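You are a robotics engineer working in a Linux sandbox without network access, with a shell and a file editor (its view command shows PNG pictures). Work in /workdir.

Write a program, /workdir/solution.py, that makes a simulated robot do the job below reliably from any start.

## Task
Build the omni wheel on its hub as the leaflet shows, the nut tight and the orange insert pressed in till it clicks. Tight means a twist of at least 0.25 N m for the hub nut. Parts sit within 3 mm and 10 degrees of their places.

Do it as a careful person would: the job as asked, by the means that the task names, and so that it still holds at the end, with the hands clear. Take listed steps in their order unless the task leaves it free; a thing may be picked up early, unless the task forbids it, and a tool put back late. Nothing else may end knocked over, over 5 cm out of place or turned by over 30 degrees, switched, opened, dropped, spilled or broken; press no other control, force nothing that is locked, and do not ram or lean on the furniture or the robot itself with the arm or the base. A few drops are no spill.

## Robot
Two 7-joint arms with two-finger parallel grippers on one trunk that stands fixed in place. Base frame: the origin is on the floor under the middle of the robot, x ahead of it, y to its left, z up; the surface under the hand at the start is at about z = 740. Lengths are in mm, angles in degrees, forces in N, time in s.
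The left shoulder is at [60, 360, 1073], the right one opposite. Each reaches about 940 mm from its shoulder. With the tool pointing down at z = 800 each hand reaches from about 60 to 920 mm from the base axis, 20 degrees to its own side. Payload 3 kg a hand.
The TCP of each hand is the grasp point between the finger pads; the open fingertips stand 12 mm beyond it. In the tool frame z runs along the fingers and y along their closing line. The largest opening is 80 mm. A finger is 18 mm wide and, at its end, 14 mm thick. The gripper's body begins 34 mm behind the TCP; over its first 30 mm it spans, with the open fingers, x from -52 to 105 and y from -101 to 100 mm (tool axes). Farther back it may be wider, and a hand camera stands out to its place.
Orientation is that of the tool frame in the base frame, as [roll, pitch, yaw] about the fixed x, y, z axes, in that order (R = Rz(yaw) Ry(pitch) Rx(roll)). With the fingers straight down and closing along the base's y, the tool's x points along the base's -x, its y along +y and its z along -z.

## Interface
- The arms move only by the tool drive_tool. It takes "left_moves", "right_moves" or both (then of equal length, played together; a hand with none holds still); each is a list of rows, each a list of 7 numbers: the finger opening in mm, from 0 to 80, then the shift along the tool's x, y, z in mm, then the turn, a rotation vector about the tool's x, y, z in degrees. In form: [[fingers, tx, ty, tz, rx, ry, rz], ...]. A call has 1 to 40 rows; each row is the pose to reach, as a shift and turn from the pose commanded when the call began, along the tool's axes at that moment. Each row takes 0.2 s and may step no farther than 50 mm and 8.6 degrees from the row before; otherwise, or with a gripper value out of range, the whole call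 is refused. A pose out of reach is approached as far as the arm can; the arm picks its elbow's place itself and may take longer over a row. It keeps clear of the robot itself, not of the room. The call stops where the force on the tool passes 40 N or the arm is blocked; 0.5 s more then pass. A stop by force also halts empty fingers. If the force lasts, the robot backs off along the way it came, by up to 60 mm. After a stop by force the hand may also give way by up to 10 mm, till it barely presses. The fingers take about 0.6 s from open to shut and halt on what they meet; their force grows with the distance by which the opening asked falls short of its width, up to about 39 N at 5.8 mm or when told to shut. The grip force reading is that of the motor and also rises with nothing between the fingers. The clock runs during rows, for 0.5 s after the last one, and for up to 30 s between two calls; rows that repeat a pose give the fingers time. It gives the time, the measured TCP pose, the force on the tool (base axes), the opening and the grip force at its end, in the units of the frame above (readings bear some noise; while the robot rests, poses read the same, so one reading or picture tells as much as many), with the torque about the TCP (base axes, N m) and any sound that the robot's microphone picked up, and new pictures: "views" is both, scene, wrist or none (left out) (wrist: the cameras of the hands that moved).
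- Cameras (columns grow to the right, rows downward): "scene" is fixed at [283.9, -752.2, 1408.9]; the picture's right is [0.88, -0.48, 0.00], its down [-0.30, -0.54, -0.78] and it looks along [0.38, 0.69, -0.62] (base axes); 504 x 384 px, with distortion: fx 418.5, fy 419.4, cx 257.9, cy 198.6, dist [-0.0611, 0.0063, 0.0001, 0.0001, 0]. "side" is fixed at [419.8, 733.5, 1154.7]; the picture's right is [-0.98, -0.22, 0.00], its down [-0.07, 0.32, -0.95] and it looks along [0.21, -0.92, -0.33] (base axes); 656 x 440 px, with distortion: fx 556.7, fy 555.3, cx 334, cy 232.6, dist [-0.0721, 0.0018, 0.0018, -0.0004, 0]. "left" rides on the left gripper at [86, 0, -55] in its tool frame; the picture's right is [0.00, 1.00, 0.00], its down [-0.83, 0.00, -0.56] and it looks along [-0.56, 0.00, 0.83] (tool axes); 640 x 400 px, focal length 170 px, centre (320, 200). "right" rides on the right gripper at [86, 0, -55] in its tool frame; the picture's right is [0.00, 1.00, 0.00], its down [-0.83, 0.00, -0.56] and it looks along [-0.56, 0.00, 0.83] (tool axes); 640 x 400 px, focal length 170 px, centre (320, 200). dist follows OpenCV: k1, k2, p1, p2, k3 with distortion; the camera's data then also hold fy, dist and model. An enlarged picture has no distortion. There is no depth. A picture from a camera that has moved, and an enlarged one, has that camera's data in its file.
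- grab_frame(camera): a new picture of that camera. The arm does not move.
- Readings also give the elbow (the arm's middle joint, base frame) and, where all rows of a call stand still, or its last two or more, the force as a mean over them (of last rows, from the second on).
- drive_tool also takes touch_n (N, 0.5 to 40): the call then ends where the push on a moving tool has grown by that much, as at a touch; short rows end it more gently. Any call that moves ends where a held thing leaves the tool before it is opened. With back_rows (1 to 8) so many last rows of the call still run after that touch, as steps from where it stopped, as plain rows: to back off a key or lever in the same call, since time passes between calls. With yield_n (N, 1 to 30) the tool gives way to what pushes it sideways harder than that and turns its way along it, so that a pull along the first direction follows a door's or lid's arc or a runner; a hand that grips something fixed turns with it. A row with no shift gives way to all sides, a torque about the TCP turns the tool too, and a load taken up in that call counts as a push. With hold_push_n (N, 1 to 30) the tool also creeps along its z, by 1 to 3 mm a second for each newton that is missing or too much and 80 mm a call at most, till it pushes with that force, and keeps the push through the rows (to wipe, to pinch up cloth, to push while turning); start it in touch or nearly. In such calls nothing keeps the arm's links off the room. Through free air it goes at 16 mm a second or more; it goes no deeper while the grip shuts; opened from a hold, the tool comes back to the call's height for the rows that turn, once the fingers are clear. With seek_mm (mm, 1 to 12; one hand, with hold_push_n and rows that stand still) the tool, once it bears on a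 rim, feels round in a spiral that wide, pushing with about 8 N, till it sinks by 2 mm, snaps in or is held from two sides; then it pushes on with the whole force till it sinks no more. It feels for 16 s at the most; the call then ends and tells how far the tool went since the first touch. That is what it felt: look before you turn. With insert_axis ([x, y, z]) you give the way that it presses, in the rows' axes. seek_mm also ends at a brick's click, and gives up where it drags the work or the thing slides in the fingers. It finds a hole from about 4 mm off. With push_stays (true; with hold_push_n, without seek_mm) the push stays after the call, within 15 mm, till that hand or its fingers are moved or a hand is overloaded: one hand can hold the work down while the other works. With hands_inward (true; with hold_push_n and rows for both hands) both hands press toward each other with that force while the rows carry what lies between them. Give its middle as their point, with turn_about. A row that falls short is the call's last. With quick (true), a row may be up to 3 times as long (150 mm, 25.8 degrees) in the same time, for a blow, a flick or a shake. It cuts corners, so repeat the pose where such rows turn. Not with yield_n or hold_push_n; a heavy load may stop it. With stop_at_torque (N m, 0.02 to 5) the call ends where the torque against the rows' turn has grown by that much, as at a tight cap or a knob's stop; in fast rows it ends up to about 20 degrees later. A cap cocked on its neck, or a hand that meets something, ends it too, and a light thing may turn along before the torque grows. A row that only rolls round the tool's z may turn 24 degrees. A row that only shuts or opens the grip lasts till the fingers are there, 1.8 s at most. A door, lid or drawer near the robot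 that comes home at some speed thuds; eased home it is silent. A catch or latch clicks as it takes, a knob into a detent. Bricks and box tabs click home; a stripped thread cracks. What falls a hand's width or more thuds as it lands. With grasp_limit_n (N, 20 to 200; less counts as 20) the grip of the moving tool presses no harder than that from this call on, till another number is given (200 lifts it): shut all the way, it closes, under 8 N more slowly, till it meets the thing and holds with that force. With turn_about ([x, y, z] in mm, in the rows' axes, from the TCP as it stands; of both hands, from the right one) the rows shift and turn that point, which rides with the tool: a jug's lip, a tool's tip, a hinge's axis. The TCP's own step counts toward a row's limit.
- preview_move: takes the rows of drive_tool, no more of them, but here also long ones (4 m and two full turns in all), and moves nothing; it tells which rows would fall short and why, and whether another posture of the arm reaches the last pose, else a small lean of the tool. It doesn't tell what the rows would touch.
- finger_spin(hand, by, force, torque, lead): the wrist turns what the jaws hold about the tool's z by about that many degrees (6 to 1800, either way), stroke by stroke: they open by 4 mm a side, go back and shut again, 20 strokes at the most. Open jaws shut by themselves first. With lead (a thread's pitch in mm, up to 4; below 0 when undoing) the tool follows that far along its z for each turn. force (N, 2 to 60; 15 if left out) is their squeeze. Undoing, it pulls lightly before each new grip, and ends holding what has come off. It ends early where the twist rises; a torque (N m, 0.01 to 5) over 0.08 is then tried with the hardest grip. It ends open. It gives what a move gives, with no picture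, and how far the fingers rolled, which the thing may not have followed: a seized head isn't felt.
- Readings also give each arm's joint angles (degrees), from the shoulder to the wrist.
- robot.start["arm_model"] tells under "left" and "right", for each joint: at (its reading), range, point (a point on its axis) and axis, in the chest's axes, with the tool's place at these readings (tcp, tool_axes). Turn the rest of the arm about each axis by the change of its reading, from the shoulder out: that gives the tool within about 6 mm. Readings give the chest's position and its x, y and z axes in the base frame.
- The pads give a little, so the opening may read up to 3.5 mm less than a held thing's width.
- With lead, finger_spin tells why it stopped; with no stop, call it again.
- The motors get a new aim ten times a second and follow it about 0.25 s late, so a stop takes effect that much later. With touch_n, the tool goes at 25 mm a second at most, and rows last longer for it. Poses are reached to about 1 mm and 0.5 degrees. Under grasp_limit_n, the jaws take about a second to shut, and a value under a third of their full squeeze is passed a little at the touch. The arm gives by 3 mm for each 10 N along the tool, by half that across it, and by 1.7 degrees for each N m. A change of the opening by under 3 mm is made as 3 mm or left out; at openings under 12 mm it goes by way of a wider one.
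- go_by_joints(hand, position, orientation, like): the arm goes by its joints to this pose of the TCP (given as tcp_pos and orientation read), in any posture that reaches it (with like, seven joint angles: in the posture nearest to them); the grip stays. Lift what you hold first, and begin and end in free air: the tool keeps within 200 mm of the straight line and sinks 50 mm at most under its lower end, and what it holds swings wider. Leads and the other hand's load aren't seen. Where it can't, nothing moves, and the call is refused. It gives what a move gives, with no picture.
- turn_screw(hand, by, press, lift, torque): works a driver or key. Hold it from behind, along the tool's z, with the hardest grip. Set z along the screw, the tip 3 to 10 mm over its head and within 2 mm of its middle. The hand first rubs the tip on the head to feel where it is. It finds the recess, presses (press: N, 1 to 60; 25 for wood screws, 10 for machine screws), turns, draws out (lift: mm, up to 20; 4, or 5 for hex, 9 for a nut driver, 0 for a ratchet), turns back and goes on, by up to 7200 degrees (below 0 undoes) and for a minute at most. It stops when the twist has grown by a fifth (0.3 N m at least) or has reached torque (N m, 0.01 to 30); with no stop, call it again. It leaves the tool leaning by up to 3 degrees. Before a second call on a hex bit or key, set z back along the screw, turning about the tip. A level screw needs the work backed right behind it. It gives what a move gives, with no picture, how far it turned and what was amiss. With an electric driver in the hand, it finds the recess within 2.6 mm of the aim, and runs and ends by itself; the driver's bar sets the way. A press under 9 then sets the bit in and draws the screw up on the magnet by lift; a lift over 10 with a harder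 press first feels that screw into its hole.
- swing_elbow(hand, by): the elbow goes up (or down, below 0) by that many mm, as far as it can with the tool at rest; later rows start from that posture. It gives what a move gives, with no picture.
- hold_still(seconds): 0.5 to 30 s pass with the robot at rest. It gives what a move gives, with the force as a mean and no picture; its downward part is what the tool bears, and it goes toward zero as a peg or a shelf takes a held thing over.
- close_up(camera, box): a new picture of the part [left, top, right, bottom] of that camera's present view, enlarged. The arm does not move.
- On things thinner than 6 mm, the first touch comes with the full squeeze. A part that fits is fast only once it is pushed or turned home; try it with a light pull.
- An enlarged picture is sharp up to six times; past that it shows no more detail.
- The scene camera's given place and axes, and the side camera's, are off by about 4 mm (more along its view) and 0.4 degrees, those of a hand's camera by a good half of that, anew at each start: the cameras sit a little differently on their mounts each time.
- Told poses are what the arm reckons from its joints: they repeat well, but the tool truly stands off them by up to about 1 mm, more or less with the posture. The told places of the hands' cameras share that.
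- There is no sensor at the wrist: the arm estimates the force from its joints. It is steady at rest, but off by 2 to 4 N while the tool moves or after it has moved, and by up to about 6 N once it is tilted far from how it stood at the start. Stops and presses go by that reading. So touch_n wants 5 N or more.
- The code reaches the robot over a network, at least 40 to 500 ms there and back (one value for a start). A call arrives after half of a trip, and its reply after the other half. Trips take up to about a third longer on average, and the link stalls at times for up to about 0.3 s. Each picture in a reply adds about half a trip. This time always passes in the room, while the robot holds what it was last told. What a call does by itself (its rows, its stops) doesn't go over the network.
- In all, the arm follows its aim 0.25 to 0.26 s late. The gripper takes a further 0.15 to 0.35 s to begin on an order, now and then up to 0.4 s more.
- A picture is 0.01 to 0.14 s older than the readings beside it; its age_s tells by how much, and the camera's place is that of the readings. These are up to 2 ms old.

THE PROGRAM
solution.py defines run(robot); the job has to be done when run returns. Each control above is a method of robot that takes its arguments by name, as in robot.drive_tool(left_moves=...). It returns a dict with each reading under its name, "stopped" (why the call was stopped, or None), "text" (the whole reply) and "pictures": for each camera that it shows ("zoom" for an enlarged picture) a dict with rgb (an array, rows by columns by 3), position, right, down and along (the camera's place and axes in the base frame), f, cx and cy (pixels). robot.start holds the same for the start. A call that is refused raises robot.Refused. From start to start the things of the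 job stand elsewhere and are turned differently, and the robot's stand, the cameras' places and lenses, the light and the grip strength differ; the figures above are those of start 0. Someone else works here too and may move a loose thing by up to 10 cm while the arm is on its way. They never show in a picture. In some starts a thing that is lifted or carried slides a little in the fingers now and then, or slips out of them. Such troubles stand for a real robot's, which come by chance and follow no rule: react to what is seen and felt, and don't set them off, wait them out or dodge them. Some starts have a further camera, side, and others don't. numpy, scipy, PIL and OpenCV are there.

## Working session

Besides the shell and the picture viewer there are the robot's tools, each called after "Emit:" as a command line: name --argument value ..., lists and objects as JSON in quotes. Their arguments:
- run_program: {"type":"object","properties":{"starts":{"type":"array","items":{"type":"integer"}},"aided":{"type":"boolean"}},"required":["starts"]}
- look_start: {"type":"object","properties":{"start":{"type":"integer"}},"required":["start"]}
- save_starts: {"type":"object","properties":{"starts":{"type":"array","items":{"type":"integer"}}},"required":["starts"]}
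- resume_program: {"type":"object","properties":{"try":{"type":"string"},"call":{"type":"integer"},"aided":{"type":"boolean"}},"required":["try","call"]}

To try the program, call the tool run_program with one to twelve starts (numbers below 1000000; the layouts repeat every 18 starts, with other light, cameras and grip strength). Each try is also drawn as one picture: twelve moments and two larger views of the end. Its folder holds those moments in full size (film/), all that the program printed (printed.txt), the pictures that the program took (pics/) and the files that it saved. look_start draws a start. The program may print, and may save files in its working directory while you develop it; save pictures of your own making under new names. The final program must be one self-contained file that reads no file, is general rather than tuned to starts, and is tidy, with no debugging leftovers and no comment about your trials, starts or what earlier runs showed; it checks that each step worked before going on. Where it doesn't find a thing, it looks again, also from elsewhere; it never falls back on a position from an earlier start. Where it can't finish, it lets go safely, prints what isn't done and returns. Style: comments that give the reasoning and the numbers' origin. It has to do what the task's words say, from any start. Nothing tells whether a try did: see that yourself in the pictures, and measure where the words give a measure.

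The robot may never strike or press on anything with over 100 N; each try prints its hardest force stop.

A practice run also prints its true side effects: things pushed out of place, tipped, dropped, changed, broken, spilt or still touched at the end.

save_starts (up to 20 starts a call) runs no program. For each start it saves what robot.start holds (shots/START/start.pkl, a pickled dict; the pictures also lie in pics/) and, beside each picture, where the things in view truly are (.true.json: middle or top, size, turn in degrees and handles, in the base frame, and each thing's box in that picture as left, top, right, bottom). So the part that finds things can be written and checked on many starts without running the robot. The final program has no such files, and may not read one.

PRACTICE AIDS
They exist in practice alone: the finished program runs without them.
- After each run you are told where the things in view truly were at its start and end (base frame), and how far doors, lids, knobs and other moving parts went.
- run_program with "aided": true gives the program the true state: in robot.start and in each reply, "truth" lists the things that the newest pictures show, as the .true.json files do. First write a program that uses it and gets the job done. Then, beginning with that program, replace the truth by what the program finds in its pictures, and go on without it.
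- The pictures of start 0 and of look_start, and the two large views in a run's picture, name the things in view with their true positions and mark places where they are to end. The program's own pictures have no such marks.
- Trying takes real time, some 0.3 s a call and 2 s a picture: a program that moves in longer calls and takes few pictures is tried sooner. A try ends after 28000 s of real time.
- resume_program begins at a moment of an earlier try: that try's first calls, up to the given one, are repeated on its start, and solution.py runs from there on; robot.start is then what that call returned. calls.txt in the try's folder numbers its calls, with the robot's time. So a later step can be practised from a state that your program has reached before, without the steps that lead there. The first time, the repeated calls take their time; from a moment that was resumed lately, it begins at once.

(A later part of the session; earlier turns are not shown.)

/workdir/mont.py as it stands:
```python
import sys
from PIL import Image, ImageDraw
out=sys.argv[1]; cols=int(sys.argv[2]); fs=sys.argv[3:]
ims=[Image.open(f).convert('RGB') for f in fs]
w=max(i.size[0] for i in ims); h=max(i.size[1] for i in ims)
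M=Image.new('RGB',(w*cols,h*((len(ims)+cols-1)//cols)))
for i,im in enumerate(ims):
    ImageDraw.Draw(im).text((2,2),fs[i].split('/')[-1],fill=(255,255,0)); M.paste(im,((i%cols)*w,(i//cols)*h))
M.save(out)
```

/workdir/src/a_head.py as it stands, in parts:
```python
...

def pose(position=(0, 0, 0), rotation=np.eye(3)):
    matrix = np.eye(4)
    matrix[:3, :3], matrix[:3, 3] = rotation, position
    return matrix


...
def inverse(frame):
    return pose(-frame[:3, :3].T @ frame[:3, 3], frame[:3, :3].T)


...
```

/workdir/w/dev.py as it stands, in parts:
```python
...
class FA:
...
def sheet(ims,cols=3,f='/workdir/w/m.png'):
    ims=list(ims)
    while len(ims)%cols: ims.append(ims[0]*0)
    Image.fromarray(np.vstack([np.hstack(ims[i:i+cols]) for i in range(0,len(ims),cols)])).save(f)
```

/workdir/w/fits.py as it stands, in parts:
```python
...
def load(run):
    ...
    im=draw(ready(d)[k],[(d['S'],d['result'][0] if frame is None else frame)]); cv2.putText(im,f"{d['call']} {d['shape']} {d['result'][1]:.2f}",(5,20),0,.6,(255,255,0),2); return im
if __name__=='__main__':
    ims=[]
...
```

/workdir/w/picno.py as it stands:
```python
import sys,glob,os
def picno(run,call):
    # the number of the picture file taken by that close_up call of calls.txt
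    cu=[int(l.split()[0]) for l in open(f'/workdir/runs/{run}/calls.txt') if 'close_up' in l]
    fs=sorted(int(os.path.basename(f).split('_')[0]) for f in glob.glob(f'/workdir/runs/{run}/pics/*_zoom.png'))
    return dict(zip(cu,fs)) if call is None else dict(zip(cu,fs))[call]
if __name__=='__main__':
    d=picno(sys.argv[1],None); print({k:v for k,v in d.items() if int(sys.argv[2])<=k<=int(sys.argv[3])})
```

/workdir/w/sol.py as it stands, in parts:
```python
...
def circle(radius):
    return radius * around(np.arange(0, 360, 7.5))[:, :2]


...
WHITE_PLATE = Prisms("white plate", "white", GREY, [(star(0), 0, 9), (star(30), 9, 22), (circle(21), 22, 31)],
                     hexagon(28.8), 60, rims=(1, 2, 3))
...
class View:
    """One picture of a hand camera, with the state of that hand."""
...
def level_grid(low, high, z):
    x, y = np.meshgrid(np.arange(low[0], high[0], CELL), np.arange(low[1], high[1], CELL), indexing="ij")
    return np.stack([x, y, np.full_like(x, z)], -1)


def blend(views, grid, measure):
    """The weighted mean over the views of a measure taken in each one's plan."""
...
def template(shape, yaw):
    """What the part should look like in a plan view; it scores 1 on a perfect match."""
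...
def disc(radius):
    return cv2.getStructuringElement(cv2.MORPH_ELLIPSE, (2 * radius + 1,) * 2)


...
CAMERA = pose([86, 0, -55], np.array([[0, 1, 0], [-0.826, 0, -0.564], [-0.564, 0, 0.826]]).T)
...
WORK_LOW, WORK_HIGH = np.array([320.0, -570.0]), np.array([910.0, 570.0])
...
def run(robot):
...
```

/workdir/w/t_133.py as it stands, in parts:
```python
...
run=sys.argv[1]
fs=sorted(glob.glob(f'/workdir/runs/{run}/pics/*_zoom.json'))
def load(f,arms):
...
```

```bash
cd /workdir; n=$(grep -n "PICK white" runs/037_start138/log.txt | head -1 | cut -d: -f1); tail -n +$n runs/037_start138/log.txt | grep -v "fit roller" | cut -c1-230 | head -50; awk '$1>=204 && $1<=222' runs/037_start138/joints.txt | cut -c1-200; grep -c OUTDATED runs/037_*/log.txt
```

```text
[ 186  319.5] PICK white plate left c0.1 w42 o54 [767.61 251.76 740.23] h30.0 t0.0 -> [690.85  60.34 773.35] lean [ 0. -0.] [ 0. -0.] yaw -165 -164
[ 188  323.5]    fit white plate 0.93 [767.73 251.44 740.54] h30.0 t0.2 d[-0.05 -0.33  0.31][-0.01 -0.19  0.02]
[ 190  326.5]    aligned [ 0.4  -0.47  0.34][-0.1  -0.1  -0.08]
[ 192  330.3]    got w41.2 held [-0.    0.   35.06]
[ 193  332.9]    ! drive_tool stopped in row 11 (left hand): the held thing left the tool; the commanded pose is now the measured one None [-0.5, 0.2, -0.4] [-0.8, -0.8, -0.5]
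[ 193  332.9] TROUBLE the white plate slipped from the fingers
[ 201  351.4]    find white plate []
[ 201  351.4]    find white plate []
[ 201  351.4]    find white plate []
[ 201  351.4]    find white plate []
[ 201  351.4]    find white plate []
[ 201  351.4]    find white plate []
[ 201  351.4]    find white plate []
[ 201  351.4]    find white plate []
[ 201  351.4]    find white plate []
[ 201  351.4]    find white plate []
[ 201  351.4]    fit bottom plate 0.70 [691.44  59.99 773.3 ] h31.0 t0.1 d[ 0.33 -0.61 -0.05][ 0.05 -0.06  0.04]
[ 201  351.4]    fit bottom plate 0.70 [691.44  59.99 773.3 ] h31.0 t0.1 d[ 0.29 -0.63 -0.05][ 0.05 -0.07 -3.96]
[ 201  351.4]    fit bottom plate 0.70 [691.44  59.99 773.3 ] h31.0 t0.1 d[ 0.37 -0.58 -0.05][ 0.05 -0.06  4.04]
[ 201  351.4]    find roller [([647, 33, 771], 0.9), ([646, 85, 771], 0.82), ([693, 8, 771], 0.76), ([737, 35, 770], 0.69)]
[ 227  398.6]    find roller [([411, 160, 750], 0.98), ([528, 313, 750], 0.97), ([770, -218, 749], 0.96), ([573, -260, 750], 0.92), ([530, -103, 750], 0.89), ([626, 335, 751], 0.84), ([646, 85, 771], 0.75)]
[ 227  398.6]    find white plate []
[ 227  398.6]    find top plate [([781, -101, 741], 0.86)]
[ 227  398.6]    find nut [([503, -182, 740], 0.89)]
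[ 227  398.6]    find insert [([648, -230, 740], 0.91)]
[ 227  398.6] survey 9 leaflet 861.9771043145156
[ 228  398.6] PICK roller left c0.5 w30 o37.0 [ 530.46 -102.74  750.46] h77.7 t0.0 -> [735.18  86.95 774.05] lean [ 0. -0.] [-2.06  3.43] yaw 168 -149
[ 234  424.7]    aligned [-0.16  0.45  0.02][ 0.2   0.1  -0.33]
[ 236  428.5]    got w28.8 held [-0.32  0.   15.17]
[ 239  433.6]    held [-0.63  0.7  14.76] [ 0.2  -0.2  89.78]
[ 240  433.6]    fit bottom plate 0.39 [691.72  60.06 773.1 ] h32.4 t0.3 d[ 0.6  -0.69 -0.26][-0.3  -0.    1.42]
[ 240  433.6]    fit bottom plate 0.39 [691.72  60.07 773.1 ] h32.4 t0.3 d[ 0.56 -0.73 -0.25][-0.3   0.   -2.56]
[ 240  433.6]    fit bottom plate 0.25 [691.53  59.65 773.07] h26.0 t0.1 d[ 0.29 -0.93 -0.28][-0.06  0.04 -0.94]
[ 240  433.6] TROUBLE the bottom plate on the hub could not be made out
[ 242  439.2]    from [512.3 -19.1 783.1]
[ 243  443.0]    ! drive_tool stopped in row 14 (left hand): touch None [0.3, 0.1, 0.9] [-0.1, -1.1, -0.4]
[ 243  443.0]    lowered by 19.5 f6: [512.  -19.  764.8]
[ 245  446.4] set down [512.06 -19.97 750.05] h135.0 t0.0
[ 250  459.8]    fit bottom plate 0.74 [691.44  60.28 773.7 ] h33.4 t0.1 d[ 0.47 -0.36  0.35][0.13 0.01 2.46]
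[ 250  459.8]    fit bottom plate 0.74 [691.44  60.28 773.7 ] h33.4 t0.1 d[ 0.45 -0.39  0.35][ 0.13  0.   -1.54]
[ 250  459.8]    fit bottom plate 0.39 [691.46  60.27 773.49] h30.4 t0.1 d[ 0.51 -0.34  0.14][ 0.07 -0.01  3.44]
[ 250  459.8]    find roller [([648, 32, 771], 0.88), ([645, 83, 771], 0.82), ([695, 9, 772], 0.79), ([738, 38, 771], 0.69), ([688, 112, 771], 0.6), ([733, 90, 774], 0.59), ([738, 82, 762], 0.57)]
[ 276  505.6]    find roller [([528, 313, 750], 0.99), ([770, -218, 750], 0.95), ([626, 334, 750], 0.92), ([573, -260, 750], 0.89), ([411, 161, 750], 0.89), ([512, -18, 749], 0.84), ([695, 9, 771], 0.83), ([737, 38, 772], 0.8), ([
[ 276  505.6]    find white plate []
[ 276  505.6]    find top plate [([781, -102, 740], 0.87)]
[ 276  505.6]    find nut [([503, -182, 740], 0.82)]
[ 276  505.6]    find insert [([648, -230, 741], 0.91)]
[ 276  505.6] survey 9 leaflet 861.9771043145156
[ 276  505.6] TROUBLE no loose white plate is in sight
[ 281  528.4]    find white plate []
204 drive_tool 362.2 ([598.1, 155.3, 970.3], [-180.0, 0.0, 179.9], [-2.6, 12.5, 24.2, 119.5, -6.7, 49.3, 25.3], 19.0, 0.1, [-0.2, 0.6, -0.6])
206 drive_tool 365.0 ([766.9, 155.5, 970.0], [-180.0, -0.2, -179.6], [1.7, 41.5, 20.4, 74.7, -14.5, 66.5, 23.6], 19.0, 0.1, [-0.6, -0.2, 0.3])
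208 drive_tool 368.3 ([767.9, 385.0, 969.8], [-179.9, 0.2, 180.0], [-15.1, 34.8, 16.7, 85.1, -10.7, 61.5, 3.8], 19.0, 0.0, [-0.8, -0.4, -0.2])
210 drive_tool 371.1 ([598.0, 385.6, 970.1], [179.9, -0.1, 179.9], [-23.3, 6.2, 20.8, 127.2, -3.2, 47.1, -0.5], 19.0, 0.0, [0.2, 0.3, 0.6])
212 drive_tool 373.9 ([426.9, 384.6, 969.9], [179.9, 0.1, 179.9], [-19.9, -23.7, 17.2, 158.7, 9.7, 44.3, -11.1], 19.0, 0.1, [0.7, 0.5, 0.1])
214 drive_tool 377.1 ([630.7, 500.8, 999.5], [179.9, 0.1, 179.9], [-26.0, 11.2, 12.7, 115.4, -3.1, 53.6, -11.7], 19.0, 0.0, [-0.1, 0.1, 0.3])
215 drive_tool 381.0 ([426.2, -154.6, 970.2], [-179.8, -0.1, 179.9], [15.8, -13.5, 13.8, 149.7, 4.5, 43.7, 26.0], 34.7, 0.0, [0.3, -0.3, -0.7])
217 drive_tool 383.8 ([598.1, -154.5, 969.8], [180.0, 0.1, 180.0], [11.1, 11.6, 10.1, 119.6, -2.8, 48.9, 22.8], 34.7, 0.1, [-1.7, -1.0, -0.2])
219 drive_tool 386.6 ([766.9, -154.1, 969.8], [180.0, 0.2, 180.0], [11.0, 39.8, 7.4, 75.3, -5.3, 65.0, 18.8], 34.7, 0.0, [-0.6, 0.5, -0.2])
221 drive_tool 389.9 ([768.4, -385.8, 969.9], [179.6, -0.1, -179.9], [-5.3, 34.0, 3.9, 84.8, -2.0, 61.4, -1.1], 34.7, 0.1, [-1.4, 0.9, 0.3])
runs/037_start126/log.txt:3
runs/037_start133/log.txt:0
runs/037_start138/log.txt:1
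runs/037_start139/log.txt:1
runs/037_start140/log.txt:0
runs/037_start141/log.txt:2
runs/037_start142/log.txt:0
runs/037_start143/log.txt:0
runs/037_start144/log.txt:0
runs/037_start145/log.txt:1
runs/037_start146/log.txt:2
runs/037_start147/log.txt:1
```

```bash
cd /workdir; python w/picno.py 037_start138 195 203; python - <<'E'
import sys; sys.path.insert(0,'w')
from picno import picno
import subprocess
d=picno('037_start138',None)
ks=[k for k in d if 197<=k<=202]+[k for k in d if 246<=k<=251]+[k for k in d if 239<=k<=241][:1]+[k for k in d if 205<=k<=208][-1:]
print([(k,d[k]) for k in ks])
subprocess.run(['python','mont.py','w/m.png','3']+[f'runs/037_start138/pics/{d[k]:03d}_zoom.png' for k in ks])
E
grep -h -B3 "slipped from" runs/0[23]*_*/log.txt | grep -v "^--" | grep -B0 "left the tool" | cut -c1-80 | head; for f in $(grep -l "slipped from" runs/0[0-9][0-9]_*/printed.txt | grep -v "032_"); do echo "$f $(grep -h 'slipped from' $f | sort | uniq -c | tr '\n' ' ')"; done
```

```text
{199: 233, 201: 235, 203: 238}
[(199, 233), (201, 235), (248, 286), (250, 288), (239, 276), (207, 242)]
[ 187  302.2]    ! drive_tool stopped in row 4 (left hand): the held thing left 
--
[ 482  837.7]    ! drive_tool stopped in row 3 (left hand): the held thing left 
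--
[ 523  914.1]    ! drive_tool stopped in row 2 (right hand): the held thing left
[ 523  914.1] TROUBLE the right hand did not arrive: stopped in row 2 (right han
--
[ 478  808.9]    ! drive_tool stopped in row 3 (right hand): the held thing left
--
[ 520  886.5]    ! drive_tool stopped in row 4 (right hand): the held thing left
runs/024_start9/printed.txt       1 Looking again, since the white plate slipped from the fingers 
runs/030_start101/printed.txt       1 Looking again, since the roller slipped from the fingers 
runs/030_start102/printed.txt       1 Looking again, since the nut slipped from the fingers       1 The hands could not be taken away, since the nut slipped from the fingers 
runs/030_start106/printed.txt       3 Looking again, since the nut slipped from the fingers 
runs/030_start107/printed.txt       1 Looking again, since the nut slipped from the fingers 
runs/030_start111/printed.txt       1 Looking again, since the white plate slipped from the fingers 
runs/034_start129/printed.txt       1 Looking again, since the nut slipped from the fingers 
runs/034_start135/printed.txt       1 Looking again, since the white plate slipped from the fingers 
runs/037_start138/printed.txt       1 Looking again, since the white plate slipped from the fingers 
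runs/037_start146/printed.txt       1 Looking again, since the nut slipped from the fingers 
```

View /workdir/w/m.png

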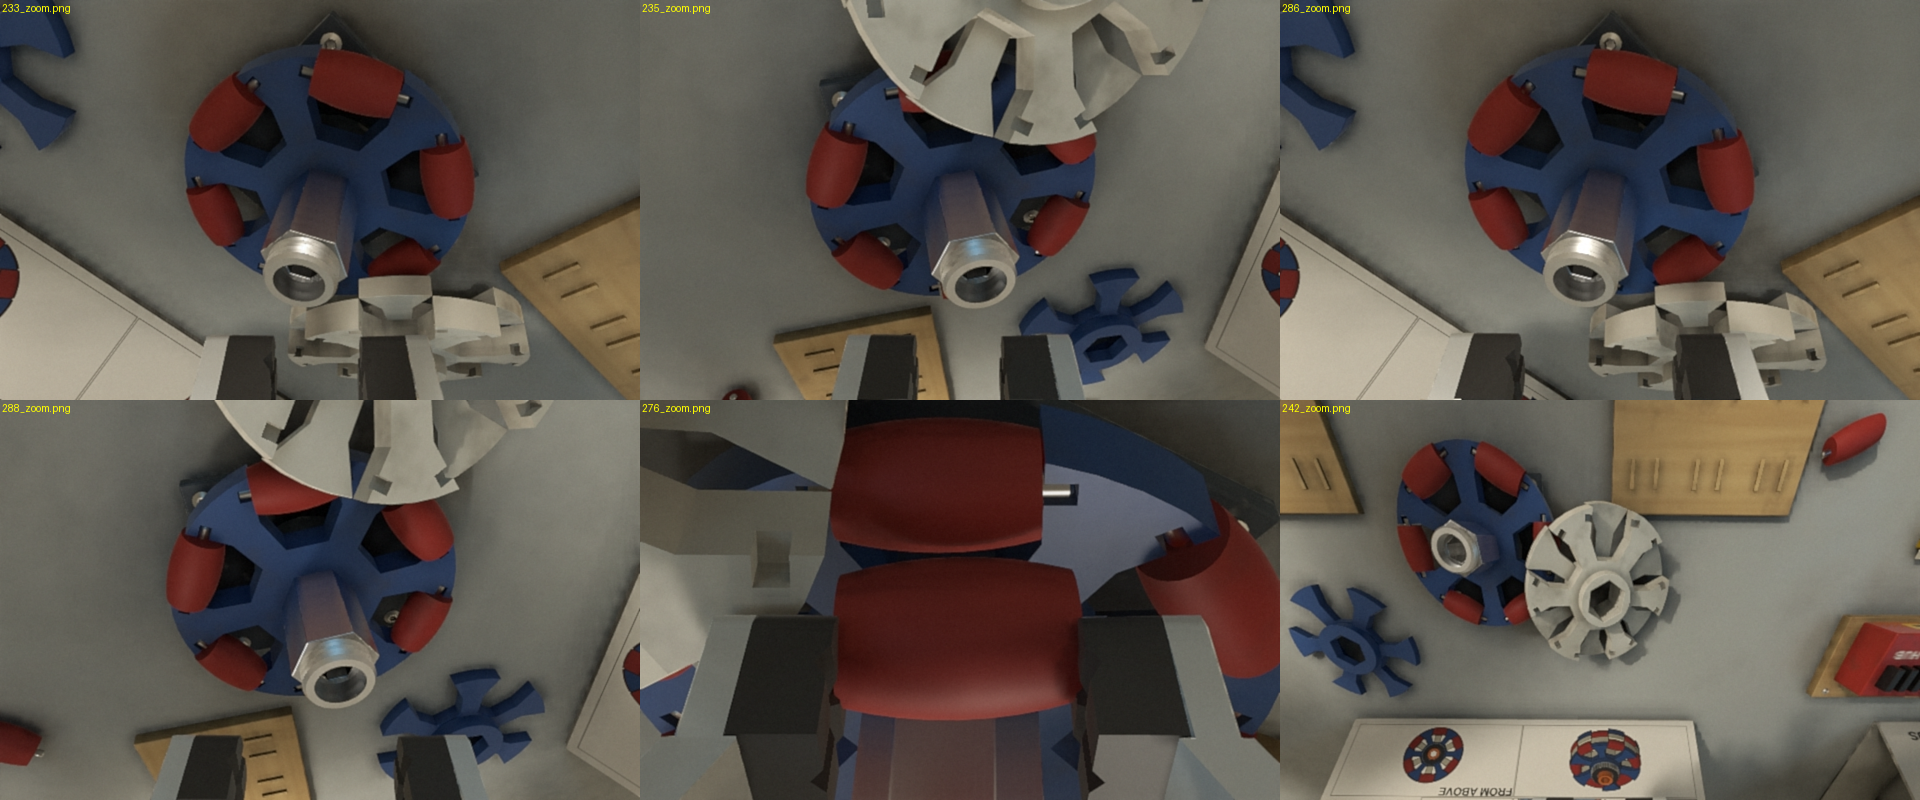

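```bash
cd /workdir/w; cp -r ../src src_037; cat > t_lean.py <<'E'
from fits import *
import json, sol
def surveys(run):
    F=load(run); arms={}
    for d in F:
        for v in d['V']: arms[v.arm.side]=v.arm
    for s in('left','right'):
        if s not in arms: arms[s]=FA(s); arms[s].white=list(arms.values())[0].white
    hub=[v.hub for d in F for v in d['V'] if v.hub is not None][-1]
    S=[]
    for f in sorted(glob.glob(f'/workdir/runs/{run}/pics/*_zoom.json')):
        j=json.load(open(f))
        if abs(j['position'][2]-1025)>4: continue
        j['rgb']=np.array(Image.open(f[:-4]+'png').convert('RGB'))
        a=FA('x'); a.width=40; a.pose=np.eye(4); v=View(j,a); v.tool=v.told@inverse(CAMERA)
        v.arm=arms['left' if v.tool[1,3]>0 else 'right']; S.append(v)
    return [S[k:k+12] for k in range(0,len(S)-11,12)],hub
if __name__=='__main__':
    SS,wheel=surveys('037_start138'); print(len(SS),wheel[:3,3])
    ims=[]
    for V in SS[1:3]:
        shape=WHITE_PLATE
        grid=level_grid(WORK_LOW-72,WORK_HIGH+72,780)
        ev=blend(V,grid,edge_directions)
        sc=np.array([cv2.matchTemplate(ev,template(shape,y),cv2.TM_CCORR) for y in np.linspace(0,60,15,endpoint=False)]).max(0)
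        h=(len(template(shape,0))//2); b=sc.copy()
        for _ in range(6):
            i,j=np.unravel_index(b.argmax(),b.shape); print(grid[i+h,j+h,:2],round(float(b.max()),2),end='; '); cv2.circle(b,(int(j),int(i)),24,-1,-1)
        print()
        im=np.clip(blend(V,grid,lambda i:i)*130,0,255).astype(np.uint8)[h:-h,h:-h]
        dens=cv2.filter2D(np.linalg.norm(ev,axis=-1),-1,disc(28)/disc(28).sum())[h:-h,h:-h]
        ims+=[im,np.repeat(np.clip(sc*600,0,255).astype(np.uint8)[...,None],3,2),np.repeat(np.clip(dens*400,0,255).astype(np.uint8)[...,None],3,2)]
    sheet([i[::-1,::-1] for i in ims],3)
E
python t_lean.py
```

```text
5 [690.85  60.34 773.35]
[726. 154.] 0.41; [690.  62.] 0.33; [ 768. -108.] 0.27; [802. 472.] 0.21; [836. 542.] 0.21; [764. 544.] 0.2; 
[724. 168.] 0.39; [692.  60.] 0.34; [ 774. -100.] 0.24; [838. 540.] 0.2; [838. 458.] 0.2; [798. 510.] 0.19; 
```

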